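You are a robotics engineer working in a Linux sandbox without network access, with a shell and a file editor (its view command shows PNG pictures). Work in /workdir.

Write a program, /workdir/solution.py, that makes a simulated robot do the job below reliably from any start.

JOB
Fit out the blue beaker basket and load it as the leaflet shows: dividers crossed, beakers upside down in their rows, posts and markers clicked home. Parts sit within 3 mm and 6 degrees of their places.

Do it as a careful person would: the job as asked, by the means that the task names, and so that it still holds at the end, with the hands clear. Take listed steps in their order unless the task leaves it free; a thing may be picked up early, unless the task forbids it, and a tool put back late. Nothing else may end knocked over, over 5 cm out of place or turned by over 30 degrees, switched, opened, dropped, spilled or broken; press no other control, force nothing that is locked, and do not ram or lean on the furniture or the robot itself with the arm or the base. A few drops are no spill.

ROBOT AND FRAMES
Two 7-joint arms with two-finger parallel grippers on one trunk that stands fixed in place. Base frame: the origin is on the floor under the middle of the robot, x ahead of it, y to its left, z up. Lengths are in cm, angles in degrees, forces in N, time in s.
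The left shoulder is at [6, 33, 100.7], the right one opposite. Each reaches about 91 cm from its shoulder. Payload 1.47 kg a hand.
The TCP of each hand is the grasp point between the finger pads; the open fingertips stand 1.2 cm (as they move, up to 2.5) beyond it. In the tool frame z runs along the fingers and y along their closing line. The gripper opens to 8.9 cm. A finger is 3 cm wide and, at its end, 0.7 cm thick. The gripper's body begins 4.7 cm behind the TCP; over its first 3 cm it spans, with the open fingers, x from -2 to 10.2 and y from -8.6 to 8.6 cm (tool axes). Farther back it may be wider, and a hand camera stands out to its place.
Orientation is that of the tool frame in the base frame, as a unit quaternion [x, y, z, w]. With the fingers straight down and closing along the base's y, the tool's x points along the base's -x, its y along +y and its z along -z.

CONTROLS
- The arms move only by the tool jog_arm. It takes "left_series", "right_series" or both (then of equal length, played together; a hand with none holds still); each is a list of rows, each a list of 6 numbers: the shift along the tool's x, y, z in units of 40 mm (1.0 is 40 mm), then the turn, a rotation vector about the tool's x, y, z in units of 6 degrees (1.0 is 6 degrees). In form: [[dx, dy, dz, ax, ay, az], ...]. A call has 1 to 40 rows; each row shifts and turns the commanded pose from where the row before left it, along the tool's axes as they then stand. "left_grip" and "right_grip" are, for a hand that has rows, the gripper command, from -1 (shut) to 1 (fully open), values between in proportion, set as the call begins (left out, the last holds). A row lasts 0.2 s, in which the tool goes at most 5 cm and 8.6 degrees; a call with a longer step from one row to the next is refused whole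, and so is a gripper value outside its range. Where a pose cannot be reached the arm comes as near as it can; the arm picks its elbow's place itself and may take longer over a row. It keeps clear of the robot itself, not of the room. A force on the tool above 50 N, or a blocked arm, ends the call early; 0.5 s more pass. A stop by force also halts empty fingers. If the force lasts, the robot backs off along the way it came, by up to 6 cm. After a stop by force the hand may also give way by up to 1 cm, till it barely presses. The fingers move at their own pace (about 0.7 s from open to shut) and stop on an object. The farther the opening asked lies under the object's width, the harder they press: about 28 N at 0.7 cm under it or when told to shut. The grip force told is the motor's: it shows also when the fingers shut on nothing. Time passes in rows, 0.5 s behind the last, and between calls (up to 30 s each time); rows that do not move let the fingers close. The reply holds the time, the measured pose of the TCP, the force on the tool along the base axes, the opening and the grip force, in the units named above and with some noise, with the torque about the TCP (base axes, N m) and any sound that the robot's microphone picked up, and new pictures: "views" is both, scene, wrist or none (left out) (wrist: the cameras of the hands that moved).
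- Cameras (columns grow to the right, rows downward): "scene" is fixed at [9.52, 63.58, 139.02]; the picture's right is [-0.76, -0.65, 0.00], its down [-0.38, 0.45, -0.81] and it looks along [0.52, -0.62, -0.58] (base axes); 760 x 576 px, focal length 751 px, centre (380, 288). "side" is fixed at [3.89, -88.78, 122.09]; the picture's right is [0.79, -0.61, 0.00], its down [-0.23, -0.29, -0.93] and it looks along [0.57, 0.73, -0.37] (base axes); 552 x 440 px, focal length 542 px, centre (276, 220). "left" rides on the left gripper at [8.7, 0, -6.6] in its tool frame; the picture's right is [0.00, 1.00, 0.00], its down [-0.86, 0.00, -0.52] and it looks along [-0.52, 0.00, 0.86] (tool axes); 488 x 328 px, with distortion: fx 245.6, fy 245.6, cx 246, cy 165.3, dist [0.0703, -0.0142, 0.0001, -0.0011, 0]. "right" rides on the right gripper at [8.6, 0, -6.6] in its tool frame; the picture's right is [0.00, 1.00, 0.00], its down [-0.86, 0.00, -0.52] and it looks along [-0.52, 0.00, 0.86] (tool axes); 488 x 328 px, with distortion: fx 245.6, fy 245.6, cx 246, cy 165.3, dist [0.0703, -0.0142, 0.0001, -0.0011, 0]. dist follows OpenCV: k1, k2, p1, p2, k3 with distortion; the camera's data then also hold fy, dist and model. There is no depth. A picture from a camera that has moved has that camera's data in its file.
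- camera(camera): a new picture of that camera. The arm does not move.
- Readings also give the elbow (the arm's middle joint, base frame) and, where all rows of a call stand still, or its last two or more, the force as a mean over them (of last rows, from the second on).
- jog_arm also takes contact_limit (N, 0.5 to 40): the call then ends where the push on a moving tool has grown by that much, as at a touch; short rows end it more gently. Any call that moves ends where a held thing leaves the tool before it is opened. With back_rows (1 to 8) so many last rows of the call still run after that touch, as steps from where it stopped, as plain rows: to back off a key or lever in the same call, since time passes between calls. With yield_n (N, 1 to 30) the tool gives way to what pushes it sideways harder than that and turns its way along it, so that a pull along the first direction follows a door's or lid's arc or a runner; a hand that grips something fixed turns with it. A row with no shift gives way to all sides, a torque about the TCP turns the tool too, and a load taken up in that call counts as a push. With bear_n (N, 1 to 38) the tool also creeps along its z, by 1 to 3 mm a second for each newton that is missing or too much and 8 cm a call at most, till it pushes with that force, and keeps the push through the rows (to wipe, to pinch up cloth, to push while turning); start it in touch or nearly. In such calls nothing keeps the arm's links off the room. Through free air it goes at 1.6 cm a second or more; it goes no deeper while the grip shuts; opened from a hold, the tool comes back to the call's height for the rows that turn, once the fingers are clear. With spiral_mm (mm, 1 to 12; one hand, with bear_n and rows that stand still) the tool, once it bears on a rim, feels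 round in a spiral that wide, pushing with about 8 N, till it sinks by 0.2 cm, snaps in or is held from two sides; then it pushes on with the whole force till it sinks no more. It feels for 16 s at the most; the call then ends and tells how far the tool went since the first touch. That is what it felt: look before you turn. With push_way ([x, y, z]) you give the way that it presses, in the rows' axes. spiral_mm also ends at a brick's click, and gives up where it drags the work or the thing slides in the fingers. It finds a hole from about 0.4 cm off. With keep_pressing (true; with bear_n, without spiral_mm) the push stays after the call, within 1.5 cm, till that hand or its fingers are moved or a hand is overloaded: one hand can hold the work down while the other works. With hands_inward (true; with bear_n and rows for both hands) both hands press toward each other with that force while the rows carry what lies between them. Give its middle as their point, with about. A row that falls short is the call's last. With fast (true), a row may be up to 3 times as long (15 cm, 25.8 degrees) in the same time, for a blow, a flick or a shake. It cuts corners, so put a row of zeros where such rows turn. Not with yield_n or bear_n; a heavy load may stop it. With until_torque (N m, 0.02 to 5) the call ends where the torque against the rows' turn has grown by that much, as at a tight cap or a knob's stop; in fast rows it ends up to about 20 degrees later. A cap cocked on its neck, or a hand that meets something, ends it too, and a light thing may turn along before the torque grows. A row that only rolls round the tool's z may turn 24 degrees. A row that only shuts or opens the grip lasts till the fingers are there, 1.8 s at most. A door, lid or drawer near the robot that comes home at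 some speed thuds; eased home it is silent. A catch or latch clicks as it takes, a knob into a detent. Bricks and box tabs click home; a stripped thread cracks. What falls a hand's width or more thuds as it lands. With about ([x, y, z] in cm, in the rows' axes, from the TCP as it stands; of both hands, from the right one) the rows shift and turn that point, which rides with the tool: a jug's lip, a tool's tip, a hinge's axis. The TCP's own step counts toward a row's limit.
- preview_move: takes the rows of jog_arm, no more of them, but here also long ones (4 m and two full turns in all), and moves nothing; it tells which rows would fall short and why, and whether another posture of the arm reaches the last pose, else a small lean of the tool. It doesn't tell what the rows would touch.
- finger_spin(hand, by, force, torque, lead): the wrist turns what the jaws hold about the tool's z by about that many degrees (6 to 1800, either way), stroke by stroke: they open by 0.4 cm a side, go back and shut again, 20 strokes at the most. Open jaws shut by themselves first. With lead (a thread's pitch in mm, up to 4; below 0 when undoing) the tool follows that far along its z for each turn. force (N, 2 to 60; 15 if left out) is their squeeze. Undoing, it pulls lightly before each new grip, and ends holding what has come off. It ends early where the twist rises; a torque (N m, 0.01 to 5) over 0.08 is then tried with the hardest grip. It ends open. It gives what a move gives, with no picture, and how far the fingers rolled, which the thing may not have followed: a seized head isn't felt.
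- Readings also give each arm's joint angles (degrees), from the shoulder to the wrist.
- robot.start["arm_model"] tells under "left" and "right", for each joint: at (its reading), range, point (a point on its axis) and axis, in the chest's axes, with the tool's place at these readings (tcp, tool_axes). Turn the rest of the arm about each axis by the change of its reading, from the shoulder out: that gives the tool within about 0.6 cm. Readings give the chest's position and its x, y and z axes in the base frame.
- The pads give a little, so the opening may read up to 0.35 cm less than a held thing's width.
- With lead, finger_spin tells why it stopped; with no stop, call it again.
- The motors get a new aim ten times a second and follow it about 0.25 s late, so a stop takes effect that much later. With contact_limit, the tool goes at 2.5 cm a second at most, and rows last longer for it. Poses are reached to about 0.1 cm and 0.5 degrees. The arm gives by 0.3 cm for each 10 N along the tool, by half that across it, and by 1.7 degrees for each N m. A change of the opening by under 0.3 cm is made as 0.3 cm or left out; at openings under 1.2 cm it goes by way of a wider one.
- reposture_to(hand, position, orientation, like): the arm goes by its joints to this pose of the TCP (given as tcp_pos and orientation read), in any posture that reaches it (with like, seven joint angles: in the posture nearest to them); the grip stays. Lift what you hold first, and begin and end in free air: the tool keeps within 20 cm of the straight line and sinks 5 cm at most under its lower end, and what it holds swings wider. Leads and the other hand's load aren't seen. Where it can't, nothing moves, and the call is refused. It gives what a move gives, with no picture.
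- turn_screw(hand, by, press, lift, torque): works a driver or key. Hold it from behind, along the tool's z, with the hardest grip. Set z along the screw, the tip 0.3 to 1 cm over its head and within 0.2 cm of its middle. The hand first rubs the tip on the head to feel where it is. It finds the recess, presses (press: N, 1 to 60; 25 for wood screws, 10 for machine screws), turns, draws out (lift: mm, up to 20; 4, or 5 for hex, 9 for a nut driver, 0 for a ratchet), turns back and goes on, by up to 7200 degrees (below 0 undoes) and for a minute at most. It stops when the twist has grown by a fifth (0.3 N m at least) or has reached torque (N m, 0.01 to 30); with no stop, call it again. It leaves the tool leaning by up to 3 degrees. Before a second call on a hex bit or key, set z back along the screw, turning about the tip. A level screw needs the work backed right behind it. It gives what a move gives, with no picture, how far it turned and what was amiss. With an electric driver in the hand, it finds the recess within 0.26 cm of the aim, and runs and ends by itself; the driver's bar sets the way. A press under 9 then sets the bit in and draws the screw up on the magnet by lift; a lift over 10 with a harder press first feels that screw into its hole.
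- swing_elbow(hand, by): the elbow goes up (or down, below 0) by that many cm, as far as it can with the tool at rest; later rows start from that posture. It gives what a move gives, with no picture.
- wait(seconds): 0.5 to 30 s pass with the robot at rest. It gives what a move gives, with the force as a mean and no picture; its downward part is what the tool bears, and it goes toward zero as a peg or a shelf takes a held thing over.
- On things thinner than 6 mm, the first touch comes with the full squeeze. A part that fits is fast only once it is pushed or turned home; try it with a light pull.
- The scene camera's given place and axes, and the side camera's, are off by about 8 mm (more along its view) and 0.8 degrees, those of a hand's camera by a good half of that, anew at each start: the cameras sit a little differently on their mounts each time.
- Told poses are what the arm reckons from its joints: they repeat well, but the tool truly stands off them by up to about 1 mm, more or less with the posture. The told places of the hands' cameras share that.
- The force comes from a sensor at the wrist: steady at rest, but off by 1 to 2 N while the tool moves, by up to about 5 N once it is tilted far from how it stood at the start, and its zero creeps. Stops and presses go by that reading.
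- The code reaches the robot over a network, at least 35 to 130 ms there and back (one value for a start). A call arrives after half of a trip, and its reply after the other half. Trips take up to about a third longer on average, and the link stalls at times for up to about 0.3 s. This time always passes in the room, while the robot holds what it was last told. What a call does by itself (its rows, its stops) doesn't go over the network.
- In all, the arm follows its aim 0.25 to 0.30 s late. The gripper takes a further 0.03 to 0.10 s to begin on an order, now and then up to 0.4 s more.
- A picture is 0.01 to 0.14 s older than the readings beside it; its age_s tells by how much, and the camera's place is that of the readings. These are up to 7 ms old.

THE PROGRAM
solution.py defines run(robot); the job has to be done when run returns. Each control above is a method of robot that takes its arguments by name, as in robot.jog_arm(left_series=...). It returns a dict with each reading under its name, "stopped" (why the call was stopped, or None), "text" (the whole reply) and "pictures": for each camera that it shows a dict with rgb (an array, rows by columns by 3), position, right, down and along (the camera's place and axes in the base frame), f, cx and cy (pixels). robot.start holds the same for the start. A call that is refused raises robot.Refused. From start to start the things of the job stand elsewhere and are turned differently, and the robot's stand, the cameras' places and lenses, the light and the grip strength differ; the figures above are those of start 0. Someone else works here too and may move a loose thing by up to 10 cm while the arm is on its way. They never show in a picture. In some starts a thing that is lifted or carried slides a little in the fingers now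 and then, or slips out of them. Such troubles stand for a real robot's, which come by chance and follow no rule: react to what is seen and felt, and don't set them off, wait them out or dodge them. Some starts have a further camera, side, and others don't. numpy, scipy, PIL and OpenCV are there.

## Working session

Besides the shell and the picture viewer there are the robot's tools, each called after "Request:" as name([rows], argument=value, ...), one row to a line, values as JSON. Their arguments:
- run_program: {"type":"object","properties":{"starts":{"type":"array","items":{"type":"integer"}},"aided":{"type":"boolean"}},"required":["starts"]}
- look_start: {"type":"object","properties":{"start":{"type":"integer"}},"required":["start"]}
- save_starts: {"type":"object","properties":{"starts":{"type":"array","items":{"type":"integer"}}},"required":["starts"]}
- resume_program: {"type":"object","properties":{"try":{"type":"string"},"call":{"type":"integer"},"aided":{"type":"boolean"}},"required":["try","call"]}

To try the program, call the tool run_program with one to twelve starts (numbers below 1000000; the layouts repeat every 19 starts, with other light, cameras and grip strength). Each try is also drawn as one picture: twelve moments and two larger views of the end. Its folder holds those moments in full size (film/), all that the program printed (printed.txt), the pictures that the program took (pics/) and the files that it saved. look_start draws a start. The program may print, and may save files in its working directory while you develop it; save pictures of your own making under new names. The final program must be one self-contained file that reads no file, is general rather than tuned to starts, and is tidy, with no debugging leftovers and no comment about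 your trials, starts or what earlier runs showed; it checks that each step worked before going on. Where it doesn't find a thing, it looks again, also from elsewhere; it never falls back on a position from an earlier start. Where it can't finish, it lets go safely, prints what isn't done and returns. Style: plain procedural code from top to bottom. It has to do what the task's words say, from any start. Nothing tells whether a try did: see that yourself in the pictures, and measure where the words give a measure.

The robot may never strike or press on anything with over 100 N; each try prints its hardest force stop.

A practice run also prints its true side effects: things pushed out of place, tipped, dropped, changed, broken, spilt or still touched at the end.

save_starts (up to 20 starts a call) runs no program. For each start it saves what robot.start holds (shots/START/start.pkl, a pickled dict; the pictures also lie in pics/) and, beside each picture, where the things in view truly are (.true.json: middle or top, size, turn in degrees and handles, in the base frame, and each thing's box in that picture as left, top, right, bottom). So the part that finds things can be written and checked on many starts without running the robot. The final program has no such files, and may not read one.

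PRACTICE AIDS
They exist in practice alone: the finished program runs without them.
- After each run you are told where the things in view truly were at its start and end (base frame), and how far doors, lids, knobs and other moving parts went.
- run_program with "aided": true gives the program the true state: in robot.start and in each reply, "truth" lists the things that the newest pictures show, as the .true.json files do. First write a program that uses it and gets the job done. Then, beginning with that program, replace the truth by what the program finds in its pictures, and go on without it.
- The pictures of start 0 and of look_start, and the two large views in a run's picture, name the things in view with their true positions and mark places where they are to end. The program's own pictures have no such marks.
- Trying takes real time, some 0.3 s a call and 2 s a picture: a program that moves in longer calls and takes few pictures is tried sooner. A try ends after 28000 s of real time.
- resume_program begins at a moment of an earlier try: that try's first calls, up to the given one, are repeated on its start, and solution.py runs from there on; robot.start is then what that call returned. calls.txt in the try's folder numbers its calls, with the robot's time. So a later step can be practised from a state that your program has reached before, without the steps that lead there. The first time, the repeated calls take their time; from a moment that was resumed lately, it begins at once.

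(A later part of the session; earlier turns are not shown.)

```bash
cd /workdir && cat dev/u27.py && cat dev/rec.py && cat dev/mk.sh && cat dev/ed.py
```

```text
exec(open('dev/u26.py').read().split("if __name__")[0])
def overhang(thing, picture):
    """The share of a part's colour, along the picture's upright line through it, that lies outside its outline."""
    centre = apply(inverse(picture["pose"]), position(thing))
    strip = apply(picture["pose"], 1.5 * (centre + [(x, y, 0) for x in (-0.4, 0, 0.4) for y in np.arange(-3, 3, 0.05)]))
    coloured = strip[likeness(thing["kind"], colours_at(picture, strip)) > 0.6]
    return 1 - hidden(coloured, {**picture, "own": []}, [thing]).sum() / (len(coloured) + 1), len(coloured)
out=[]
for name,job,p,h in items():
    t=job['held'][h]; a=overhang(t,p)
    frame = tool(job, h) @ shift(z=1.2); frame = frame @ turn("y", np.degrees(np.arctan2(frame[2, 0], frame[2, 2])))
    spread=(0.3, 0.03, 0.4, 0.3, 4.0, 0.3) if 'fallen' in t else (0.05, 0.03, 0.2, 0.3, 0.6, 0.3)
    q=fit(t,[p],without(job['things'],t),spread,(10,6,3,2),frame); b=overhang(t,p)
    out.append((b[0],'%s q %.2f %.2f>%.2f n %d'%(name,q,a[0],b[0],b[1])))
for o in sorted(out)[::-1][:14]: print(o[1])
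print(np.median([o[0] for o in out]))


# ---- development wrapper
import pickle as _pickle, time as _time, sys as _sys, traceback as _tb
np.set_printoptions(suppress=True, linewidth=250, precision=2)
_LOG = []; _S = {'n': 0, 'job': None, 'truth': None, 'clock': 0, 'all': {}}; _SNAPS = []
_TR = open('trace.txt', 'w'); _print = print
def _t(*a): _print('[%d %.0fs]' % (_S['n'], _S['clock']), *a, file=_TR, flush=True)
def print(*a): _t('SAY', *a); _print(*a) if 'one' in a[0] or 'fitted' in a[0] or not _STAGE else None
class _Rec:
    def __init__(self, robot):
        self._r = robot; self.start = robot.start; self.Refused = robot.Refused
    def __getattr__(self, name):
        fn = getattr(self._r, name)
        def call(**kw):
            try:
                r = fn(**kw)
            except self.Refused as e:
                _t('   REFUSED', name, e); raise
            _S['n'] += 1
            _S['clock'] = r.get('clock', _S['clock'])
            if r.get('pictures'): _S['truth'] = r.get('truth')
            _LOG.append((name, kw, {k: v for k, v in r.items() if k != 'pictures'}))
            odd = {k: v for k, v in r.items() if v is not None and not k.startswith(('left_', 'right_', 'chest', 'pictures', 'truth', 'text', 'right joints', 'left joints', 'clock', 'every row', 'stopped in', 'taken', 'stops so far'))}
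            if 'as much as was asked' in str(odd.get('stopped')): odd.pop('stopped')
            if 'stopped' in odd: odd['stopped'] = odd['stopped'].split('hand): ')[-1].split('; the commanded')[0]
            if odd: _t('   !', name, {k: str(v)[:170] for k, v in odd.items()})
            if _time.time() - _S['w'] > _LIMIT: raise TimeoutError
            return r
        return call
def _wrap(name, after, before=None):
    fn = globals()[name]
    def w(*a, **k):
        pre = before(*a, **k) if before else None
        r = fn(*a, **k); after(r, pre, _sys._getframe(1).f_code.co_name, *a, **k); return r
    globals()[name] = w
def _truths():
    seen = []
    for e in _SNAPS[:-9:-1]:
        seen += e['truth'] or []
        if e['who'] != 'look_about': break
    return seen
def _true(thing):
    k = {'basket': 'beaker basket', 'post': 'stacking post'}.get(thing['kind'], thing['kind'])
    c = [t for t in _truths() if t['name'] == k]
    if not c: return ''
    m = apply(thing['pose'], (-0.35, 0, 2.2) if k == 'beaker basket' else (0, 0, HEIGHT[thing['kind']] / 2))
    t = min(c, key=lambda t: np.linalg.norm(m - t['centre']))
    return 'T %s tilt %s/%.0f' % (m - t['centre'], t['tilt'], 180 - lean(thing['pose']) if 'beaker' in thing['kind'] else lean(thing['pose'])) if np.linalg.norm(m - t['centre']) < 3.5 or k != 'stacking post' else ''
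def _fit(r, pre, who, thing, pictures, things, spread, reaches=None, frame=None):
    if who in ('basket_in', '<listcomp>', 'search_upright', 'find_scenery', 'search_fallen', 'measure_basket', 'seat_camera', 'look_before_placing', 'check_known', 'marker_mark'): _S['q'] = r; return
    f = shift(*apply(pre, middle(thing))) if frame is None else frame
    _t('  fit', who, thing['kind'], 'q %.2f' % r, as_step(inverse(f) @ thing['pose'] @ inverse(pre) @ f), _true(thing))
_wrap('fit', _fit, lambda thing, *a, **k: thing['pose'])
_wrap('body_likeness', lambda r, p, who, thing, *a: _t('  known', thing['kind'], 'q %.2f b %.2f' % (_S['q'], r), position(thing).round(1), _true(thing)) if who == 'check_known' else None)
_wrap('quality', lambda r, p, who, *a: _t('  rim %.2f' % r) if who == 'follow_basket' and r < 0.55 else None)
_wrap('calibrate', lambda r, *a: _t('calibrate', r[0][:3, 3], round(heading(r[0]), 2), 'mismatch %.1f' % r[1]))
_wrap('search_upright', lambda r, p, who, job, kind, pics, n, *a: _t('upright', kind, n, *[t['pose'][:3, 3].round(1) for t in r]))
def _fallen(r, p, who, job, kind, pics, near, radius):
    _t('fallen', kind, 'pics', [p_['index'] for p_ in pics], 'near', near.round(1), radius)
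    for m, t in r[:3]: _t('     %.2f' % m, position(t).round(1), t['pose'][:3, 2], _true(t))
_wrap('search_fallen', _fallen)
_wrap('slots_shown', lambda r, p, who, thing, *a: _t('  openings %.2f' % r, thing['pose'][:3, 2]))
_wrap('settle', lambda r, p, who, thing, *a: _t('  settled', position(thing), thing['pose'][:3, 2], _true(thing)))
_wrap('forget', lambda r, p, who, job, thing: _t(' FORGET', who, thing['kind'], position(thing).round(1)))
def _desc(r):
    g = r['grip']['pose']; s = r['start'] @ g; e = r.get('end', r['start']) @ g
    return '%s %s tilt %d->%d yaw %d->%d w %.1f cost %.1f(%.1f) from %s to %s' % (r['thing']['kind'], r['hand'], 180 - lean(s), 180 - lean(e), round(heading(s)), round(heading(e)), r['grip']['width'], r['cost'], r['grip']['cost'], position(r['thing']).round(1), r['end'][:3, 3].round(1) if 'end' in r else 'relay')
def _glide(r, p, who, job, hand, poses, *a, **k):
    e = as_step(tool(job, hand) @ inverse(poses[-1])); e[:3] = tool(job, hand)[:3, 3] - poses[-1][:3, 3]
    if r or np.abs(e[:3]).max() > 0.35 or who in ('lead', 'click_home'):
        _t('  glide', who, hand[0], k.get('contact_limit', ''), 'STOP' if r else '', 'err', e[:3], 'F', force(job, hand), 'w', opening(job, hand))
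_plain_glide = glide
def glide(job, hand, poses, step=3.0, **k):
    d = _S.get('drop')
    if d is not None and job['held'][hand] is not None and not k and step == 3.0:
        rows = rows_through(job['aim'][hand], poses, step, 7.0)
        if d < len(rows):
            if d > 0: jog(job, hand, rows[:d])
            w = opening(job, hand) + 1.5
            jog(job, hand, rows[d:d + 2], **{hand + '_grip': min(1, 2 * w / FULL_OPEN - 1)})
            set_fingers(job, hand, 0)
            job['aim'][hand] = tool(job, hand); _S['drop'] = None
            _t('STAGED DROP', job['held'][hand]['kind'], position(job['held'][hand]).round(1))
            return 'the held thing left the tool'
        _S['drop'] -= len(rows)
    return _plain_glide(job, hand, poses, step, **k)
_wrap('glide', _glide)
for _n in ('seat_beaker', 'seat_divider', 'click_home'):
    _wrap(_n, lambda r, p, who, job, hand, goal, n: _t(' SEAT', r, 'off', job['held'][hand]['pose'][:3, 3] - goal[:3, 3], 'F', force(job, hand), job['heard'].replace('None', '').split()[-2:]))
_wrap('travel', lambda r, p, who, job, hand, goal: _t('  travel', who, hand, r[-60:], goal[:3, 3]) if r else None)
_wrap('go_and_face', lambda r, p, who, job, hand, *a: _t('  NO VIEW', hand, a) if not r else None)
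_wrap('set_fingers', lambda r, p, who, job, hand, w: _t('  grip', hand[0], r, job['readings'][hand + '_grasp_force']) if w == 0 else None)
def _before_take(job, plan):
    _t('TAKE', _desc(plan)); k = plan['thing']['kind']; _S['drop'] = None
    n = _S['all'].get(family(k), 0)
    if _S['rng'].random() < _STAGE.get(family(k), 0) and n < _MOST.get(family(k), 2) and 'fallen' not in plan['thing']:
        _S['drop'] = int(_S['rng'].integers(0, 7 if k in MARKERS else 17)); _S['all'][family(k)] = n + 1
_wrap('take', lambda r, *a: _t(' TROUBLE take', r) if r else None, _before_take)
for _n in ('put', 'hand_over', 'set_down', 'press_home'):
    _wrap(_n, lambda r, p, who, *a, n=_n: _t(' TROUBLE' if r else ' done', n, r))
_wrap('plan_pass', lambda r, p, who, job, hand, thing, held, w, f, twice: _t(' PASS', twice, r and (round(r[0], 1), held[:3, 3], r[1]['pose'][:3, 3])) if who == '<genexpr>' else None)
def _snap(r, p, who, job, camera):
    _S['job'] = job; r['index'] = len(_SNAPS)
    _SNAPS.append({'n': _S['n'], 'who': who, 'camera': camera, 'truth': _S['truth'], 'picture': {k: (np.clip(v + .5, 0, 255).astype(np.uint8) if k == 'raw' else v) for k, v in r.items() if k not in ('rgb', 'own')},
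                   'width': {h: opening(job, h) for h in HANDS}, 'tools': {h: tool(job, h) for h in HANDS}, 'mount': dict(job['mount']), 'balance': dict(job['balance']),
                   'things': [(t['kind'], t['pose'], any(t is h for h in job['held'].values()), any(t is q['thing'] for q in job['places']), t.get('fallen')) for t in job['things'] if t['kind'] != 'blanket']})
    if who != 'look_about': _t('  pic', len(_SNAPS) - 1, camera, who)
_wrap('snap', _snap)
_wrap('look_about', lambda r, p, who, *a: _t('  pics', who, [q['index'] for q in r]))
def _judge():
    T = _truths(); B = [t for t in T if t['name'] == 'beaker basket']
    if not B: return
    B = shift(*B[0]['centre'][:2], B[0]['foot_top_z'][0]) @ turn('z', B[0]['yaw'] + 90) @ shift(0.35); out = []
    for p in places()[:17]:
        c = [t for t in T if t['name'] == p['kind'].replace('post', 'stacking post')]
        g = apply(B @ p['pose'], (0, 0, HEIGHT[p['kind']] / 2)); e = min([np.linalg.norm(g - t['centre']) for t in c] + [99])
        out.append('-' if e > 3 else '%d' % round(e * 10))
    _t('ERR mm', *out); _print('err mm', ''.join(o if len(o) == 1 else '(%s)' % o for o in out))
_JOBS = {}
def _keep(job, place):
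    slim = {k: v for k, v in job.items() if k not in ('robot', 'stances', 'readings')}
    shapes = [(t, t.pop('shape')) for t in job['things']]
    _JOBS[_S['n']] = _pickle.dumps(slim)
    for t, s in shapes: t['shape'] = s
    _t('WORK', place['kind'], place['tries'])
_wrap('work_on', lambda *a: None, _keep)
_plain_survey = survey
def survey(job):
    if not _RESUME: return _plain_survey(job)
    job.update(_pickle.loads(_S['old'][1][_RESUME[1]]))
    for t in job['things']: t['shape'] = SHAPES[t['kind']]
    return True
_run = run
def run(robot):
    t, _S['w'] = _time.process_time(), _time.time()
    rec = _Rec(robot)
    if _RESUME:
        _S['old'] = _pickle.load(open('/workdir/runs/%s/jobs.pkl' % _RESUME[0], 'rb')); _S['n'] = _RESUME[1]
        old_log = _pickle.load(open('/workdir/runs/%s/log.pkl' % _RESUME[0], 'rb'))[1][:_RESUME[1]]; _LOG.extend(old_log)
        rec.start = dict(_S['old'][0])
        for e in old_log: rec.start.update({k: v for k, v in e[2].items() if k != 'pictures'})
    _S['rng'] = np.random.default_rng(int(rec.start['pictures']['scene']['rgb'].sum()) + _SEED)
    try:
        _run(rec)
        _judge()
    except Exception:
        _t(_tb.format_exc()); _print(_tb.format_exc()[-400:])
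    finally:
        _print('cpu', round(_time.process_time() - t), 'real', round(_time.time() - _S['w']), 'pics', len(_SNAPS))
        _pickle.dump((rec.start, _LOG, _SNAPS), open('log.pkl', 'wb'))
        _pickle.dump((rec.start, _JOBS), open('jobs.pkl', 'wb'))
#!/bin/bash
# mk.sh [stage dict] [most dict] [seed] [limit] [resume (run, call)]
cd /workdir; cat src/*.py dev/rec.py > solution.py
echo "_STAGE = ${1:-dict()}; _MOST = ${2:-dict()}; _SEED = ${3:-0}; _LIMIT = ${4:-2300}; _RESUME = ${5:-None}" >> solution.py
python -c "import ast;ast.parse(open('solution.py').read())" && python -m pyflakes solution.py 2>/dev/null; wc -l solution.py
def sub(f, a, b, n=1):
    f={'a':'src/a_head.py','b':'src/b_move.py','c':'src/c_see.py','d':'src/d_find.py','e':'src/e_plan.py','f':'src/f_look.py','g':'src/g_work.py','r':'dev/rec.py'}.get(f,f)
    s=open(f).read(); assert s.count(a)==n, (f, a, s.count(a)); open(f,'w').write(s.replace(a,b))
def between(f, a, b, new):
    f={'a':'src/a_head.py','b':'src/b_move.py','c':'src/c_see.py','d':'src/d_find.py','e':'src/e_plan.py','f':'src/f_look.py','g':'src/g_work.py','r':'dev/rec.py'}.get(f,f)
    s=open(f).read(); assert s.count(a)==1, (f,a,s.count(a)); i=s.index(a); j=s.index(b,i+1) if b else len(s); open(f,'w').write(s[:i]+new+s[j:])
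```

```bash
cd /workdir && cat src/a_head.py
```

```text
"""Fit out the blue beaker basket and load it as its leaflet shows.

Every thing is modelled as a few convex solids. The same solids serve to find a thing (their outline is
fitted to the edges in the hand cameras' pictures) and to keep the hands clear of it. Lengths are in cm,
angles in degrees, and a pose is a 4 x 4 matrix in the robot's base frame.
"""
import functools
import itertools

import cv2
import numpy as np
from scipy.optimize import least_squares
from scipy.spatial import ConvexHull
from scipy.spatial.transform import Rotation

HANDS = ("left", "right")
BEAKERS = ("red beaker", "white beaker", "steel beaker")
DIVIDERS = ("white divider", "yellow divider")
MARKERS = ("orange marker", "green marker")
PARTS = BEAKERS + ("post",) + DIVIDERS[::-1] + MARKERS

# The basket's frame: origin on the table under the middle of the floor grid, studs toward -x.
FLOOR, WALL_TOP, WALL_IN, WALL_OUT = 0.5, 4.52, 12.13, 12.49
GROOVE, CELL, SOCKET, POST_FOOT = 4.0, 8.05, 13.15, 2.0
STUD_X, STUD_Y, TAB_TOP, STUD_TOP = -13.95, 7.0, 3.0, 4.07

HEIGHT = {"red beaker": 9.5, "white beaker": 8.5, "steel beaker": 7.6, "white divider": 5.4,
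          "yellow divider": 5.4, "post": 9.0, "orange marker": 2.2, "green marker": 2.2}
TALLEST = 11.5
GRID_BARS = 24
TABLE_DEPTH, TABLE_LENGTH = 44.0, 102.0

# The arm: from the TCP to the wrist's cross link, that link, and from there to the shoulder when stretched.
HAND_LENGTH, WRIST_LINK, STRETCH = 24.7, 7.6, 64.8
FULL_OPEN = 8.9
MOST_TRIES = 8
NO_WAY = "no clear way within reach"


# ---------------------------------------------------------------- poses

def shift(x=0.0, y=0.0, z=0.0):
    pose = np.eye(4)
    pose[:3, 3] = x, y, z
    return pose


def turn(axis, degrees):
    pose = np.eye(4)
    pose[:3, :3] = Rotation.from_euler(axis, degrees, degrees=True).as_matrix()
    return pose


def nudge(steps):
    """The pose for a shift and a rotation vector, given as six numbers; or many such poses."""
    flat = np.array(steps, float).reshape(-1, 6)
    poses = np.tile(np.eye(4), (len(flat), 1, 1))
    poses[:, :3, :3] = Rotation.from_rotvec(flat[:, 3:], degrees=True).as_matrix()
    poses[:, :3, 3] = flat[:, :3]
    return poses.reshape(np.shape(steps)[:-1] + (4, 4))


def as_step(pose):
    return np.r_[pose[:3, 3], Rotation.from_matrix(pose[:3, :3]).as_rotvec(degrees=True)]


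def inverse(pose):
    return np.linalg.inv(pose)


def apply(pose, points):
    return np.asarray(points) @ pose[:3, :3].T + pose[:3, 3]


def apply_each(poses, points):
    poses = np.asarray(poses)
    return points @ poses[:, :3, :3].transpose(0, 2, 1) + poses[:, None, :3, 3]


def raised(pose, by):
    return shift(z=by) @ pose


def unit(vectors):
    return vectors / (np.linalg.norm(vectors, axis=-1, keepdims=True) + 1e-12)


def heading(pose):
    """The turn of a pose about the vertical, told by its y axis."""
    return np.degrees(np.arctan2(-pose[0, 1], pose[1, 1]))


def lean(pose):
    return np.degrees(np.arccos(np.clip(pose[2, 2], -1, 1)))


def apart(first, second):
    """The angle between some directions and others."""
    return np.degrees(np.arccos(np.clip(np.sum(first * second, -1), -1, 1)))


def pointing(yaw, pitch):
    """Fingers down, closing along y; pitched so that the tips lead and the camera trails; then yawed."""
    return turn("z", yaw) @ turn("y", 180 - pitch)


# ---------------------------------------------------------------- shapes

def solid(corners, spacing=0.4):
    """A convex solid: its face planes, and samples along its edges with the normals of the two faces."""
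    corners = np.asarray(corners, float)
    hull = ConvexHull(corners)
    samples = []
    for face, (triangle, neighbours) in enumerate(zip(hull.simplices, hull.neighbors)):
        for k, other in enumerate(neighbours):
            first, second = hull.equations[face, :3], hull.equations[other, :3]
            if other > face and first @ second < 0.99999:
                a, b = corners[np.delete(triangle, k)]
                length = np.linalg.norm(b - a)
                count = max(1, round(np.linalg.norm((b - a) / spacing)))
                samples += [(a + (i + 0.5) / count * (b - a), (b - a) / length, first, second) for i in range(count)]
    return {"planes": np.unique(hull.equations.round(5), axis=0), "edges": np.array(samples),
            "triangles": corners[hull.simplices], "low": corners.min(0), "high": corners.max(0)}


def box(xs, ys, zs, spacing=0.4):
    return solid(list(itertools.product(xs, ys, zs)), spacing)


def revolved(profile, x=0.0, y=0.0, sides=40, spacing=0.3):
    angles = np.arange(sides) * 2 * np.pi / sides
    return solid([(x + r * np.cos(a), y + r * np.sin(a), z) for r, z in profile for a in angles], spacing)


def basket_shape():
    parts = []
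    for bar in np.arange(-11, 12, 2):
        across, along = (bar - 0.3, bar + 0.3), (-12, 12)
        parts += [box(across, along, (0.08, FLOOR), 2 / 3), box(along, across, (0.08, FLOOR), 2 / 3)]
    for side in (-1, 1):
        across, along = (side * WALL_IN, side * WALL_OUT), (-WALL_OUT, WALL_OUT)
        parts += [box(across, along, (0.1, WALL_TOP)), box(along, across, (0.1, WALL_TOP)),
                  box((-14.97, -WALL_OUT), (side * STUD_Y - 1.1, side * STUD_Y + 1.1), (2.35, TAB_TOP), 0.3),
                  revolved([(0.35, TAB_TOP), (0.35, STUD_TOP)], STUD_X, side * STUD_Y, 8)]
        parts += [revolved([(1.2, 0.1), (1.2, WALL_TOP)], side * SOCKET, y, 24)
                  for y in (-SOCKET, SOCKET)]
    return parts


def divider_shape(slots_up):
    outline = [(12.03, 0), (12.03, 5.0), (11.63, 5.4)]
    return [solid([(side * x, y, z if slots_up else 5.4 - z) for x, z in outline
                   for side in (-1, 1) for y in (-0.15, 0.15)], np.array([0.6, 1.0, 0.15]))]


def prism(section, ys, spacing):
    return solid([(x, y, z) for x, z in section for y in ys], spacing)


# The table's origin is its front left corner, the leaflet's the lower left corner of its page. That of the rack,
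# the tray and the holder lies amid the feet of the parts that wait on them. The wall includes its fittings and,
# left of the table, a door's handle.
LEAFLET_PAGE = [prism(((0, 0), (14.4, 26.7), (14.5, 26.7), (0.1, 0)), (0, -42.4), 1.0)]
SHAPES = {
    "basket": basket_shape(),
    "white divider": divider_shape(True),
    "yellow divider": divider_shape(False),
    "post": [revolved([(0.93, 2.5), (0.93, 8.9), (0.84, 9.0)], sides=24, spacing=0.2),
             revolved([(0.5, 0), (0.67, 0.2), (0.67, 2.5)], sides=24, spacing=0.2)],
    "table": [box((0, TABLE_DEPTH), (-TABLE_LENGTH, 0), (-2.0, 0), 1.5)],
    "wall": [box((TABLE_DEPTH - out, 99), ys, zs, 99) for out, ys, zs in
             ((0.5, (-200, 100), (-99, 36)), (2.5, (-200, 100), (36, 99)), (6, (8, 100), (-99, 99)))],
    "leaflet": [prism(((-0.5, 0), (13.7, 27), (15.6, 27), (1.2, 0)), (0.15, -42.8), 1.0),
                box((0, 18.5), (0, -42.4), (0, 0.2), 1.0)],
    "rack": [box((-7.5, 7.5), (-10, 10), (-0.6, -0.1))]
    + [box((x - 0.55, x + 0.55), (y - 0.6, y + 0.6), (0, 2.0)) for x in (-6, -2, 2, 6) for y in (-8.5, 8.5)],
    "tray": [box((-13.3, 13.3), (-12.3, 12.3), (-0.4, -0.1))]
    + [box((12.9 * side, 13.4 * side), (-12.3, 12.3), (-0.4, 0.8)) for side in (-1, 1)]
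    + [box((-13.3, 13.3), (11.9 * side, 12.4 * side), (-0.4, 0.8)) for side in (-1, 1)],
    "holder": [box((-3, 3), (-15.3, 8.7), (-0.6, -0.1))]
    + [revolved([(1.1, 0), (1.1, 1.8)], 0, y, 12) for y in (-6.3, -2.1, 2.1, 6.3)],
}
for name in BEAKERS:
    SHAPES[name] = [revolved([(3.12, 0), (2.305, HEIGHT[name] - 0.15), (2.18, HEIGHT[name])])]
for name in MARKERS:
    SHAPES[name] = [revolved([(0.93, 0), (0.99, 0.08), (0.99, 2.02), (0.83, 2.2)], sides=24, spacing=0.15)]


def new_thing(kind, pose, shape=None):
    return {"kind": kind, "pose": pose, "shape": shape or SHAPES[kind]}


def without(things, *skip):
    return [thing for thing in things if not any(thing is skipped for skipped in skip)]


def family(kind):
    return kind.split()[-1]


def middle(thing):
    """The middle of a thing, in its own frame."""
    return (np.min([part["low"] for part in thing["shape"]], 0) + np.max([part["high"] for part in thing["shape"]], 0)) / 2


def position(thing):
    return apply(thing["pose"], middle(thing))


def upside_down(kind):
    return shift(z=HEIGHT[kind]) @ turn("x", 180)


def fingertips(width):
    """How far the fingertips stand beyond the TCP: the fingers swing forward as they close."""
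    return 1.2 + np.sqrt(5.5 ** 2 - (width / 2 - 0.9) ** 2) - 4.2


@functools.cache
def finger_shape(width):
    tip, pad = fingertips(width), width / 2
    parts = []
    for side in (-1, 1):
        blade = [(1.25, 0, 0), (1.25, 0.7, 0), (1.5, 0, 0.3), (1.5, 0.7, 0.3), (1.5, 0, 4.0), (1.5, 1.1, 4.0)]
        knuckle = [(1.5, 0.2, 4.0), (1.5, 1.6, 3.9), (1.2, 3.1, 5.5), (1.2, 3.2, 6.7), (1.5, 0.5, 5.5)]
        link = [(0.9, 3.2, 5.6), (0.9, 4.2, 7.0), (0.9, 4.0, 9.5), (0.9, 0.8, 7.0)]
        parts += [solid([(k * x, side * (pad + y), tip - z) for x, y, z in corners for k in (-1, 1)])
                  for corners in (blade, knuckle, link)]
    return parts


def palm_shape():
    """The gripper's body, the box on its back, the camera with its bracket, and the wrist."""
    body = [(k * x, side * y, z) for x, y, z in ((2.0, 3.5, -4.7), (3.4, 5.3, -9.0), (3.8, 4.2, -15.0))
            for k in (-1, 1) for side in (-1, 1)]
    mount = shift(8.7, 0, -6.6) @ turn("y", -31)
    camera = apply(mount, list(itertools.product((-1.5, 1.5), (-1.6, 1.6), (-2.2, 0.9))))
    bracket = [(x, y, z + k) for x, z in ((3.0, -11.5), (9.0, -7.8)) for y in (-0.6, 0.6) for k in (-0.6, 0.6)]
    return [solid(body), box((-6.3, -3.0), (-2.2, 2.2), (-12.5, -7.0)), solid(camera), solid(bracket),
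            revolved([(4.6, -15.0), (4.6, -30.0)], sides=12)]


def body_points(thing, count):
    """Some points just under a thing's surface, in its own frame."""
    triangles = np.concatenate([part["triangles"] for part in thing["shape"]])
    chance = np.random.default_rng(0)
    area = np.linalg.norm(np.cross(triangles[:, 1] - triangles[:, 0], triangles[:, 2] - triangles[:, 0]), axis=1)
    chosen = triangles[chance.choice(len(area), count, p=area / area.sum())]
    points = np.einsum("nk,nkj->nj", chance.dirichlet((1, 1, 1), count), chosen)
    return middle(thing) + 0.85 * (points - middle(thing))


def skin(parts, spacing=0.9):
    """Points spread over the surface of some solids, their corners and edges included."""
    points = []
    for a, b, c in np.concatenate([part["triangles"] for part in parts]):
        n = int(np.ceil(max(np.linalg.norm(a - b), np.linalg.norm(b - c), np.linalg.norm(c - a)) / spacing))
        points += [(i * a + j * b + (n - i - j) * c) / n for i in range(n + 1) for j in range(n + 1 - i)]
    points = np.r_[np.concatenate([part["triangles"].reshape(-1, 3) for part in parts]), points]
    return points[np.unique(np.round(points / (0.7 * spacing)), axis=0, return_index=True)[1]]


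PALM = palm_shape()
PALM_SKIN = np.r_[skin(PALM[:4], 1.1), skin(PALM[4:], 2.0)]


@functools.cache
def hand_skin(width):
    return np.r_[skin(finger_shape(width), 0.7), PALM_SKIN]


@functools.cache
def part_skin(kind):
    return skin(SHAPES[kind], 0.6)


def hand_at(pose, width):
    return new_thing("hand", pose, finger_shape(round(width, 1)) + PALM)


def gaps(points, things, far=2.5):
    """For each point, how far it is from the nearest of the things (at most `far`; below 0 inside one)."""
    flat = points.reshape(-1, 3)
    gap = np.full(len(flat), far)
    bounds = flat.min(0, initial=np.inf) - far, flat.max(0, initial=-np.inf) + far
    for thing in things:
        lows, highs = (np.array([part[end] for part in thing["shape"]]) for end in ("low", "high"))
        centre = apply(thing["pose"], (lows.min(0) + highs.max(0)) / 2)
        half = np.abs(thing["pose"][:3, :3]) @ (highs.max(0) - lows.min(0)) / 2
        if (centre + half < bounds[0]).any() or (centre - half > bounds[1]).any():
            continue
        near = np.flatnonzero(flat[:, 2] < centre[2] + half[2] + far)
        for axis in (0, 1):
            near = near[np.abs(flat[near, axis] - centre[axis]) < half[axis] + far]
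        local = (flat[near] - thing["pose"][:3, 3]) @ thing["pose"][:3, :3]
        reached = (lows - far < local.max(0, initial=-np.inf)).all(1) & (highs + far > local.min(0, initial=np.inf)).all(1)
        for part in itertools.compress(thing["shape"], reached):
            close = np.flatnonzero(local[:, 2] < part["high"][2] + far)
            close = close[((local[close] > part["low"] - far) & (local[close] < part["high"] + far)).all(1)]
            if len(close):
                distance = (local[close] @ part["planes"][:, :3].T + part["planes"][:, 3]).max(1)
                gap[near[close]] = np.minimum(gap[near[close]], distance)
    return gap.reshape(points.shape[:-1])


def clearances(poses, points, things, far=2.5):
    """For each pose of a body given by its points, its gap to the things."""
    return gaps(apply_each(poses, points), things, far).min(1)
```

```bash
cd /workdir && cat src/b_move.py src/c_see.py | head -c 29500
```

```text
# ---------------------------------------------------------------- moving the arms

def note(job, reply):
    """Keep a reply's readings and whatever was heard, and let held things follow the hands."""
    job["readings"].update(reply)
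    job["heard"] += " " + str(reply.get("heard", ""))
    for hand, thing in job["held"].items():
        if thing is not None:
            thing["pose"] = tool(job, hand) @ thing["in hand"]
    return reply


def tool(job, hand):
    pose = shift(*job["readings"][hand + "_tcp_pos"])
    pose[:3, :3] = Rotation.from_quat(job["readings"][hand + "_orientation"]).as_matrix()
    return pose


def opening(job, hand):
    return job["readings"][hand + "_width"]


def force(job, hand):
    return np.array(job["readings"][hand + "_ft_force"])


def rows_through(start, poses, step, angle):
    """Rows for jog_arm that lead straight from pose to pose."""
    rows = []
    for goal in poses:
        way = as_step(inverse(start) @ goal)
        count = max(1, int(np.ceil(max(np.linalg.norm(way[:3]) / step, np.linalg.norm(way[3:]) / angle))))
        for k in range(count):
            along = Rotation.from_rotvec(-way[3:] * k / count, degrees=True).apply(way[:3] / count)
            rows.append(np.r_[along / 4, way[3:] / count / 6].tolist())
        start = goal
    return rows


def jog(job, hand, rows, **options):
    return note(job, job["robot"].jog_arm(**{hand + "_series": rows}, **options))


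def glide(job, hand, poses, step=3.0, **options):
    """Lead the tool through some poses. Tells why it stopped short, or None."""
    rows = rows_through(job["aim"][hand], poses, step, 7.0)
    stopped = None
    while rows and not stopped:
        reply = jog(job, hand, rows[:40], **options)
        stopped = reply["stopped"] or ("fell short" if "short" in reply["text"] else None)
        rows = rows[40:]
    job["aim"][hand] = poses[-1]
    miss = as_step(inverse(poses[-1]) @ tool(job, hand))
    off_aim = np.linalg.norm(miss[:3]) > 0.3 or np.linalg.norm(miss[3:]) > 1.2
    if stopped or (off_aim and np.linalg.norm(force(job, hand)) < 4):
        job["aim"][hand] = tool(job, hand)
    return stopped


def set_fingers(job, hand, width):
    jog(job, hand, [[0.0] * 6], **{hand + "_grip": float(np.clip(2 * width / FULL_OPEN - 1, -1, 1))})
    return opening(job, hand)


def in_reach(job, hand, poses):
    """Whether the arm, from its present posture, can follow a path."""
    rows = rows_through(job["aim"][hand], poses, 60.0, 60.0)
    try:
        return "fall short" not in job["robot"].preview_move(**{hand + "_series": rows})["text"]
    except job["robot"].Refused:
        return False


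def arm_strain(job, hand, poses):
    """For each pose: how much the arm could still stretch, how far it is from being folded up, the wrist's
    bearing from the shoulder, and the hand's roll from the stop where its camera faces the shoulder."""
    poses = np.asarray(poses)
    axis = poses[:, :3, 2]
    arm = poses[:, :3, 3] - HAND_LENGTH * axis - job["shoulder"][hand]
    along = (arm * axis).sum(1)
    across = np.linalg.norm(arm - along[:, None] * axis, axis=1)
    span = np.hypot(across - WRIST_LINK, along)
    bearing = np.degrees(np.arctan2(arm[:, 1], arm[:, 0]))
    roll = (np.degrees(np.arctan2(-poses[:, 0, 1], poses[:, 1, 1])) - bearing) % 360
    return STRETCH - span, np.minimum(span - 15, np.hypot(arm[:, 0], arm[:, 1]) - 14), bearing, roll


def arm_cost(job, hand, poses):
    """A penalty for poses near the limits of the arm; infinite beyond them."""
    stretch, fold, _, roll = arm_strain(job, hand, poses)
    to_stop = np.minimum(roll, 360 - roll)
    to_other_arm = np.linalg.norm(np.asarray(poses)[:, :2, 3] - job["shoulder"][other(hand)][:2], axis=1)
    cost = (0.15 * np.maximum(3 - stretch, 0) ** 2 + 0.02 * np.maximum(8 - fold, 0) ** 2
            + 0.004 * np.maximum(25 - to_stop, 0) ** 2 + 0.05 * np.maximum(27 - to_other_arm, 0) ** 2)
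    return np.where((stretch < 0.3) | (fold < 0) | (to_stop < 7), np.inf, cost)


def present_roll(job, hand):
    wrist = job["readings"][hand + "_joint angles"][6]
    guess = 180 + wrist if hand == "left" else 180 - wrist
    roll = arm_strain(job, hand, [job["aim"][hand]])[3][0]
    return roll + 360 * round((guess - roll) / 360)


def keep_over_table(job, hand, path):
    """Draw a path in from the table's front edge, so that what the hand carries would stay on it if it fell."""
    thing, inward = job["held"][hand], job["table"]["pose"][:3, 0]
    insets = (apply_each(path @ thing["in hand"], middle(thing)[None])[:, 0] - job["table"]["pose"][:3, 3]) @ inward
    path[1:-1, :3, 3] += np.outer(np.maximum(min(3.6 + HEIGHT[thing["kind"]] / 2, insets[[0, -1]].max() + 3) - insets, 0), inward)[1:-1]


def keep_within_reach(job, hand, path):
    """Draw a path in toward the shoulder wherever the arm is too short for it."""
    stretch, _, bearing, _ = arm_strain(job, hand, path)
    path[:, :2, 3] -= np.where(stretch < 0.1, 0.6 - 1.3 * stretch, 0)[:, None] * np.c_[np.cos(np.radians(bearing)), np.sin(np.radians(bearing))]


def slope_is_clear(low, high, points, things):
    """Whether a body has room on the way between two poses, or at least as much as at the lower one."""
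    if np.allclose(low[:2, 3], high[:2, 3]):
        return True
    room = clearances(nudge(np.outer(np.linspace(0, 1, 9), np.r_[high[:3, 3] - low[:3, 3], 0, 0, 0])) @ low, points, things)
    return room.min() > min(room[0] - 0.05, 1.0)


def routes(job, hand, start, goal, points, things, floor):
    """Ways up, across and down that keep the hand's points clear of the things, the lowest above `floor` and the
    straightest first. The hand rolls the way round that its wrist allows. Each is told by its poses across."""
    _, _, bearing, roll = arm_strain(job, hand, [start, goal])
    spin = roll[1] - present_roll(job, hand) + bearing[1] - bearing[0]
    tilts = [turn("z", -heading(pose)) @ shift(*-pose[:3, 3]) @ pose for pose in (start, goal)]
    tilt = as_step(inverse(tilts[0]) @ tilts[1])
    distance = np.linalg.norm(goal[:2, 3] - start[:2, 3])
    count = int(max(distance / 16, abs(spin) / 50, np.linalg.norm(tilt) / 50)) + 1
    shares = np.linspace(0, 1, 9)
    timings = {0: shares, 2: 1 - (1 - shares) ** 2, 2.1: shares ** 2}
    bow = np.minimum(1, 4 * np.minimum(shares, 1 - shares))
    carrying = job["held"][hand] is not None
    choices = itertools.product(np.arange(0, 24, 1.0), (0, 5, -5, 10, 18), timings)
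    for rise, back, timing in sorted(choices, key=lambda o: o[0] + (1.0 if carrying else 0.5) * abs(o[1]) + o[2]):
        ends = np.array([start[:3, 3], goal[:3, 3]])
        ends[:, 2] = np.maximum(ends[:, 2], floor + rise)
        across = nudge(np.outer(timings[timing], (0, 0, 0, 0, 0, spin))) @ turn("z", heading(start)) @ tilts[0]
        across = across @ nudge(np.outer(timings[timing], tilt))
        across[:, :3, 3] = ends[0] + shares[:, None] * (ends[1] - ends[0]) - np.outer(bow, (back, 0, 0))
        if carrying and distance > 5:
            keep_over_table(job, hand, across)
        keep_within_reach(job, hand, across)
        legs = np.array([as_step(step) for step in inverse(across[:-1]) @ across[1:]])
        path = np.r_[(across[:-1, None] @ nudge(legs[:, None] * np.arange(count)[:, None] / count)).reshape(-1, 4, 4), across[-1:]]
        stretch, fold = arm_strain(job, hand, path)[:2]
        if min(stretch.min(), fold.min()) < min(0, stretch[0], fold[0]) or clearances(path, points[::12], things).min() < 0.2:
            continue
        room, along = clearances(path, points, things), np.linspace(0, 4, len(path))
        wanted = np.minimum(1.3, np.minimum(room[0] + along, room[-1] + along[::-1]) - 0.05)
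        higher = clearances(raised(path[[0, -1]], 1.5), points, things)
        if (room < wanted).any() or (room[[0, -1]] <= np.clip(higher - 0.6, 0.2, 1.2)).any():
            continue
        if slope_is_clear(start, across[0], points, things) and slope_is_clear(goal, across[-1], points, things):
            plain = not back and not timing and distance < 5 and abs(spin) < 25 and np.linalg.norm(tilt) < 25
            yield list(across[::8 if plain else 1])


def load_points(job, hand):
    """The hand's points, with those of what it holds."""
    points = hand_skin(round(opening(job, hand), 1))
    thing = job["held"][hand]
    if thing is not None:
        points = np.r_[points, apply(thing["in hand"], part_skin(thing["kind"]))]
    return points


def obstacles(job, hand):
    """What a hand has to keep clear of."""
    return without(job["things"], job["held"][hand]) + [hand_at(tool(job, other(hand)), opening(job, other(hand)))]


def way_out(job, hand, pose, points, things):
    """Where the hand is close to something, a pose with more room a short straight way off, best of all upward."""
    room = clearances([pose], points, things)[0]
    if room > 1.3:
        return pose
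    ways = unit(np.array([(0, 0, 1)] + [(np.cos(a), np.sin(a), up) for up in (1, 0) for a in np.arange(12) * np.pi / 6]))
    poses = nudge(np.c_[ways, 0 * ways][:, None] * np.arange(1, 7)[:, None]) @ pose
    rooms = clearances(poses.reshape(-1, 4, 4), points, things, 1.5).reshape(len(ways), -1)
    usable = np.minimum.accumulate((rooms > room - 0.05) & (arm_strain(job, hand, poses.reshape(-1, 4, 4))[0].reshape(rooms.shape) > 0.2), 1)
    rooms = np.maximum.accumulate(np.where(usable, rooms, room), 1)
    best = (rooms.sum(1) + ways[:, 2]).argmax()
    return poses[best, rooms[best].argmax()] if rooms[best].max() > room + 0.2 else pose


def travel(job, hand, goal):
    """Take the hand to a pose by a clear way: above everything if it is empty, and low if it carries something.
    Tells what went wrong, or None."""
    start, points, things = job["aim"][hand], load_points(job, hand), obstacles(job, hand)
    far = np.linalg.norm(goal[:3, 3] - start[:3, 3]) > 3
    first, last = (way_out(job, hand, pose, points, things) if far else pose for pose in (start, goal))
    floors = [min(first[2, 3], last[2, 3])]
    if job["held"][hand] is None:
        hanging = max(pose[2, 3] - apply(pose, points)[:, 2].min() for pose in (start, goal))
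        floors.insert(0, max(floors[0], job["level"] + TALLEST + hanging))
    for floor in floors:
        for across in itertools.islice(routes(job, hand, first, last, points, things, floor), 0, 9, 3):
            if in_reach(job, hand, [first, *across, last, goal]):
                legs = zip(([first], across[:1], across[1:], [last], [goal]), (start, first, across[0], across[-1], last))
                legs = [leg for leg, before in legs if not np.allclose(leg[-1], before, atol=0.01)]
                return next(filter(None, (glide(job, hand, leg) for leg in legs)), None)
    return NO_WAY


def park_pose(job, hand, roll):
    side = 1 if hand == "left" else -1
    place = job["shoulder"][hand] + (27, 14 * side, 4)
    return shift(*place) @ pointing(np.degrees(np.arctan2(14 * side, 27)) + roll, 0)


def park(job, hand, roll=None):
    """Draw an empty hand back to its own side. If its arm has strayed from its plain posture, elbow up,
    or is to have another roll, put that right."""
    present = float(np.clip(present_roll(job, hand), 35, 325))
    goal = park_pose(job, hand, present)
    stuck = np.linalg.norm(goal[:3, 3] - tool(job, hand)[:3, 3]) > 3 and travel(job, hand, goal)
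    if not stuck and (roll or abs(job["readings"][hand + "_joint angles"][2]) > 40):
        roll = roll or present
        goal = park_pose(job, hand, roll)
        like = [-27, -35, 0, 135, 0, 80, roll - 180 if hand == "left" else 180 - roll]
        try:
            note(job, job["robot"].reposture_to(hand=hand, position=goal[:3, 3].tolist(), like=like,
                                                orientation=Rotation.from_matrix(goal[:3, :3]).as_quat().tolist()))
            job["aim"][hand] = tool(job, hand)
        except job["robot"].Refused:
            pass


def other(hand):
    return HANDS[1 - HANDS.index(hand)]


def go_and_face(job, hand, point, distance, yaw, pitch=0.0):
    """Aim the hand's camera at a point from about that direction. Tells whether it got there."""
    poses, costs = [], []
    for d_yaw, d_pitch, scale in itertools.product(range(-60, 61, 15), range(-20, 31, 10), (1.0, 0.85, 1.2)):
        pose = pointing(yaw + d_yaw, pitch + d_pitch)
        camera = pose @ job["mount"][hand]
        sight = camera[:3, 2] - 0.08 * camera[:3, 1]
        poses.append(shift(*(np.asarray(point) - scale * distance * sight - camera[:3, 3])) @ pose)
        costs.append((d_yaw / 30) ** 2 + (d_pitch / 15) ** 2 + 4 * abs(scale - 1))
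    costs = costs + arm_cost(job, hand, poses)
    order = [k for k in np.argsort(costs) if np.isfinite(costs[k])]
    points = load_points(job, hand)
    clear = (k for k in order if clearances([poses[k]], points, obstacles(job, hand))[0] > 2.0)
    return any(travel(job, hand, poses[k]) is None for k in itertools.islice(clear, 6))


# ---------------------------------------------------------------- pictures

# Pictures are balanced so that the table has this colour. A kind's colours are a box in the space of
# log(red / green), log(blue / green) and log(brightness).
TABLE_RGB = (150.0, 170.0, 155.0)
COLOURS = {
    "basket": ((-1.0, 0.25, 3.0), (-0.2, 0.9, 5.2)),
    "red beaker": ((0.42, -0.25, 3.3), (2.0, 0.15, 5.2)),
    "white beaker": ((-0.06, -0.12, 4.8), (0.12, 0.03, 6.0)),
    "steel beaker": ((-0.2, -0.12, 3.7), (0.3, 0.25, 5.5)),
    "white divider": ((-0.05, -0.45, 4.25), (0.14, 0.03, 6.0)),
    "yellow divider": ((0.07, -2.2, 3.8), (0.24, -0.55, 5.4)),
    "post": ((-0.1, -0.1, 3.0), (0.08, 0.1, 4.3)),
    "orange marker": ((0.33, -1.2, 3.0), (0.75, -0.33, 5.3)),
    "green marker": ((-1.3, -0.8, 2.7), (-0.38, -0.26, 5.1)),
    "table": ((-0.22, -0.16, 4.3), (-0.09, -0.03, 5.6)),
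    "fingers": ((-0.15, -0.15, 2.3), (0.15, 0.15, 4.1)),
    "leaflet": ((-0.05, -0.2, 4.8), (0.15, 0.02, 6.0)),
    "rack": ((-0.07, -0.03, 4.4), (0.0, 0.03, 5.3)),
    "holder": ((-0.07, -0.03, 4.4), (0.0, 0.03, 5.3)),
    "tray": ((0.1, -0.18, 3.4), (0.2, -0.08, 4.5)),
}
FINEST = 13.0
SCENERY = ("table", "wall", "blanket")


def told_pose(shot):
    pose = shift(*shot["position"])
    pose[:3, :3] = Rotation.from_matrix(np.array([shot["right"], shot["down"], shot["along"]]).T).as_matrix()
    return pose


def new_picture(job, camera, shot):
    picture = {"camera": camera, "raw": cv2.GaussianBlur(shot["rgb"].astype(np.float32), (0, 0), 0.6),
               "focal": np.array([shot["f"], shot.get("fy", shot["f"])]), "centre": np.array([shot["cx"], shot["cy"]]),
               "dist": shot.get("dist", np.zeros(5)), "pose": told_pose(shot), "own": []}
    if camera in HANDS:
        picture["tool"] = tool(job, camera)
        picture["own"] = [new_thing("fingers", picture["tool"], finger_shape(round(opening(job, camera), 1)))]
    develop(job, picture)
    return picture


def develop(job, picture):
    """Apply what is known of a picture's camera: its colour balance and its place on the hand."""
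    picture["rgb"] = picture["raw"] * np.float32(job["balance"].get(picture["camera"], 1.0))
    if "tool" in picture:
        picture["pose"] = picture["tool"] @ job["mount"][picture["camera"]]


def snap(job, camera):
    reply = note(job, job["robot"].camera(camera=camera))
    return new_picture(job, camera, reply["pictures"][camera])


def flatten(points):
    """Points in a camera's frame, projected onto the plane at distance 1."""
    return points[..., :2] / np.where(points[..., 2:] > 1, points[..., 2:], 1e-3)


def colours(picture, flat, image="rgb"):
    """The colours at some projected points; NaN outside the picture."""
    k1, k2, p1, p2, k3 = picture["dist"]
    x, y = np.clip(flat.reshape(-1, 2), -1.3, 1.3).T
    r = x * x + y * y
    swell = 1 + r * (k1 + r * (k2 + r * k3))
    bent = np.c_[x * swell + 2 * p1 * x * y + p2 * (r + 2 * x * x), y * swell + p1 * (r + 2 * y * y) + 2 * p2 * x * y]
    pixels = np.zeros((len(x) // 1000 + 1, 1000, 2), np.float32)
    pixels.reshape(-1, 2)[:len(x)] = bent * picture["focal"] + picture["centre"]
    found = cv2.remap(picture[image], pixels, None, cv2.INTER_LINEAR, borderValue=(np.nan,) * 3)
    return found.reshape(-1, 3)[:len(x)].reshape(flat.shape[:-1] + (3,))


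def colours_at(picture, points, image="rgb"):
    return colours(picture, flatten(apply(inverse(picture["pose"]), points)), image)


def tint(rgb):
    red, green, blue = np.moveaxis(np.log(rgb + 10), -1, 0)
    return np.stack([red - green, blue - green, np.log(rgb.mean(-1) + 10)], -1)


def likeness(kind, rgb):
    """From 0 to 1, how well some colours suit a kind of thing."""
    low, high = COLOURS[kind]
    tints = tint(rgb)
    excess = np.maximum(np.maximum(low - tints, tints - high), 0) / (0.07, 0.07, 0.2)
    return np.nan_to_num(1 / (1 + (excess ** 2).sum(-1)))


def contrast(first, second):
    """From 0 to 1, how clearly two colours differ; a change of hue counts for more than a shadow."""
    step = (((tint(first) - tint(second)) * (2.0, 2.0, 1.0)) ** 2).sum(-1)
    return np.nan_to_num(step / (step + 0.04))


def hidden(points, picture, things, owners=None):
    """Which points are covered by the camera's own fingers or by things. A solid doesn't cover what it owns."""
    covered = np.zeros(len(points), bool)
    eye = picture["pose"][:3, 3]
    for thing in things + picture["own"]:
        if thing["kind"] in SCENERY:
            continue
        margin = 0.15 if any(thing is own for own in picture["own"]) else 0.08
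        to_local = inverse(thing["pose"])
        local, local_eye = apply(to_local, points), apply(to_local, eye)
        sight = unit(local - local_eye)
        for part in thing["shape"]:
            to_centre = (part["low"] + part["high"]) / 2 - local_eye
            radius = np.linalg.norm(part["high"] - part["low"]) / 2 + margin
            near = ~covered & (to_centre @ to_centre - (sight @ to_centre) ** 2 < radius ** 2)
            near = np.flatnonzero(near if owners is None else near & (owners != id(part)))
            if len(near):
                at_point = local[near] @ part["planes"][:, :3].T + part["planes"][:, 3] - margin
                at_eye = part["planes"][:, :3] @ local_eye + part["planes"][:, 3] - margin
                crossing = at_point / (at_point - at_eye + 1e-12)
                enters = np.where(at_point > 0, np.where(at_eye > 0, np.inf, crossing), 0).max(1)
                leaves = np.where((at_point <= 0) & (at_eye > 0), crossing, 1).min(1)
                covered[near] = enters < leaves
    return covered


def silhouettes(edges, eyes):
    """Which edge samples lie on a solid's outline from which eye, and the outward normal there."""
    point, _, first, second = np.moveaxis(edges, 1, 0)
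    facing_first = eyes @ first.T - (point * first).sum(1)
    facing_second = eyes @ second.T - (point * second).sum(1)
    eye, sample = np.nonzero(facing_first * facing_second < 0)
    outward = (np.abs(facing_second[eye, sample, None]) * first[sample]
               + np.abs(facing_first[eye, sample, None]) * second[sample])
    return eye, sample, unit(outward)


def outline(thing, picture, things):
    """The visible samples of a thing's outline: points, tangents and outward normals, in the base frame."""
    edges = np.concatenate([part["edges"] for part in thing["shape"]])
    owners = np.concatenate([np.full(len(part["edges"]), id(part)) for part in thing["shape"]])
    _, sample, outward = silhouettes(edges, apply(inverse(thing["pose"]), picture["pose"][:3, 3])[None])
    points = apply(thing["pose"], edges[sample, 0])
    seen = np.isfinite(colours_at(picture, points)[:, 0])
    seen[seen] = ~hidden(points[seen], picture, without(things, thing))
    seen[seen] = ~hidden(points[seen], {**picture, "own": []}, [thing], owners[sample][seen])
    axes = thing["pose"][:3, :3].T
    return points[seen], edges[sample[seen], 1] @ axes, outward[seen] @ axes


def measure(thing, picture, things, reach):
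    """Find the edge near each sample of a thing's outline. Gives the samples' points, their outward normals scaled
    to pixels per cm, how many pixels outward the edge lies, and how good an edge it is. Near things are read
    in coarser pixels, FINEST to a cm."""
    points, tangents, outward = outline(thing, picture, things)
    local = apply(inverse(picture["pose"]), points)
    flat, focal = flatten(local), np.minimum(picture["focal"][0], FINEST * local[:, 2])
    normal = (outward @ picture["pose"][:3, :3])[:, :2]
    scale = focal / (local[:, 2] * np.linalg.norm(normal, axis=1))
    along = flatten(local + 0.1 * tangents @ picture["pose"][:3, :3]) - flat
    steps = np.arange(-reach - 2, reach + 2.1, 0.5)
    line = flat[:, None] + (unit(normal) / focal[:, None])[:, None] * steps[:, None]
    profile = np.mean([colours(picture, line + k * along[:, None]) for k in (-1, 0, 1)], 0)
    slope = np.nan_to_num(np.linalg.norm(profile[:, 4:] - profile[:, :-4], axis=2))
    before, peak, after = slope[:, 1:-3], slope[:, 2:-2], slope[:, 3:-1]
    inner, outer = profile[:, :-8], profile[:, 8:]
    good = (peak > before) * (peak >= after) * likeness(thing["kind"], inner) * contrast(inner, outer) * peak / (peak + 5)
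    offsets = steps[4:-4] + 0.25 * (after - before) / np.maximum(2 * peak - before - after, 1e-6)
    best = np.arange(len(points)), (good / (1 + (steps[4:-4] / reach) ** 2 * 3)).argmax(1)
    return points, outward * scale[:, None], np.clip(offsets[best], -reach, reach), good[best]


def solve(rows, offsets, weights, spread, drift, width):
    """A robust least-squares step for some parameters, each held to its first value by its spread."""
    free = spread > 0
    rows, stiffness = rows[:, free], 1 / spread[free] ** 2
    step = np.zeros(free.sum())
    for _ in range(6):
        trust = weights / (1 + ((offsets - rows @ step) / width) ** 2) ** 2
        step = np.linalg.solve((rows.T * trust) @ rows + np.diag(stiffness),
                               (rows.T * trust) @ offsets - stiffness * drift[free])
    whole = np.zeros(len(spread))
    whole[free] = step
    return whole


def leverage(frame, points, normals):
    """How the outline's offsets change with a shift and a turn (in degrees) along a frame's axes."""
    normals = normals @ frame[:3, :3]
    return np.c_[normals, np.radians(np.cross(apply(inverse(frame), points), normals))]


def fit(thing, pictures, things, spread, reaches=(5, 3, 2, 2), frame=None):
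    """Move a thing until its outline lies on the pictures' edges. `spread` tells how far it may be expected to shift
    and turn along the axes of `frame` (the base's axes at its middle, if left out). Gives the quality of the match."""
    frame = shift(*apply(thing["pose"], middle(thing))) if frame is None else frame
    first, drift = thing["pose"], np.zeros(6)
    for reach in reaches:
        points, normals, offsets, good = map(np.concatenate, zip(*[measure(thing, p, things, reach) for p in pictures]))
        drift += solve(leverage(frame, points, normals), offsets, good, np.array(spread, float), drift, 0.45 * reach)
        thing["pose"] = frame @ nudge(drift) @ inverse(frame) @ first
    return quality(thing, pictures, things)


def quality(thing, pictures, things):
    """The share of a thing's visible outline that lies on a good edge."""
    _, _, offsets, good = map(np.concatenate, zip(*[measure(thing, p, things, 2) for p in pictures]))
    return float((np.minimum(good / 0.5, 1) / (1 + (offsets / 1.2) ** 4)).sum() / (len(good) + 8))


def evidence(thing, poses, pictures, things, probe):
    """For each of many poses, how well the pictures show the thing there: its colour `probe` cm inside
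    the outline, and another colour as far outside."""
    edges = np.concatenate([part["edges"] for part in thing["shape"]])
    edges = edges[np.random.default_rng(0).permutation(len(edges))[:300]]
    total, views = np.zeros(len(poses)), np.zeros(len(poses))
    centres = poses[:, :3, :3] @ middle(thing) + poses[:, :3, 3]
    for picture in pictures:
        seen = np.isfinite(colours_at(picture, centres)[:, 0])
        seen[seen] = ~hidden(centres[seen], picture, things)
        seen = np.flatnonzero(seen)
        for chunk in np.array_split(seen, len(seen) // 3000 + 1) if len(seen) else ():
            local = inverse(picture["pose"]) @ poses[chunk]
            eye, sample, outward = silhouettes(edges, -np.einsum("nij,ni->nj", local[:, :3, :3], local[:, :3, 3]))
            sparse = sample < len(edges) * 40 * len(chunk) / len(sample)
            eye, sample, outward = eye[sparse], sample[sparse], outward[sparse]
            inner, outer = (colours(picture, flatten(np.einsum("nij,nj->ni", local[eye, :3, :3], edges[sample, 0] + k * outward)
                                                     + local[eye, :3, 3])) for k in (-probe, probe))
            value = likeness(thing["kind"], inner) * contrast(inner, outer)
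            shown = np.bincount(eye, np.isfinite(inner[:, 0]), len(chunk)) / np.maximum(np.bincount(eye, None, len(chunk)), 1)
            total[chunk] += np.bincount(eye, value, len(chunk)) / np.maximum(np.bincount(eye, None, len(chunk)), 1)
            views[chunk] += shown
    return total / (views + 0.5)


def around(pose, half, step, turns=(0,), rises=(0,)):
    """Poses on a level grid about a pose, each turned about the vertical and raised in several ways."""
    line = np.arange(-round(half / step), round(half / step) + 1) * step
    shifts = np.array(list(itertools.product(line, line, rises)))
    poses = np.tile([turn("z", angle) @ pose for angle in turns], (len(shifts), 1, 1, 1))
    poses[:, :, :3, 3] = (pose[:3, 3] + shifts)[:, None]
    return poses.reshape(-1, 4, 4)


def peaks(poses, scores, apart, count):
    """The best few of some poses, no two of them closer than `apart`."""
    scores, found = scores.copy(), []
    while len(found) < count and len(scores) and scores.max() > 0:
        found.append(poses[scores.argmax()])
        scores[np.linalg.norm(poses[:, :3, 3] - found[-1][:3, 3], axis=1) < apart] = 0
    return found


def best_pose(thing, poses, pictures, things, probe):
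    return poses[evidence(thing, poses, pictures, things, probe).argmax()]
```

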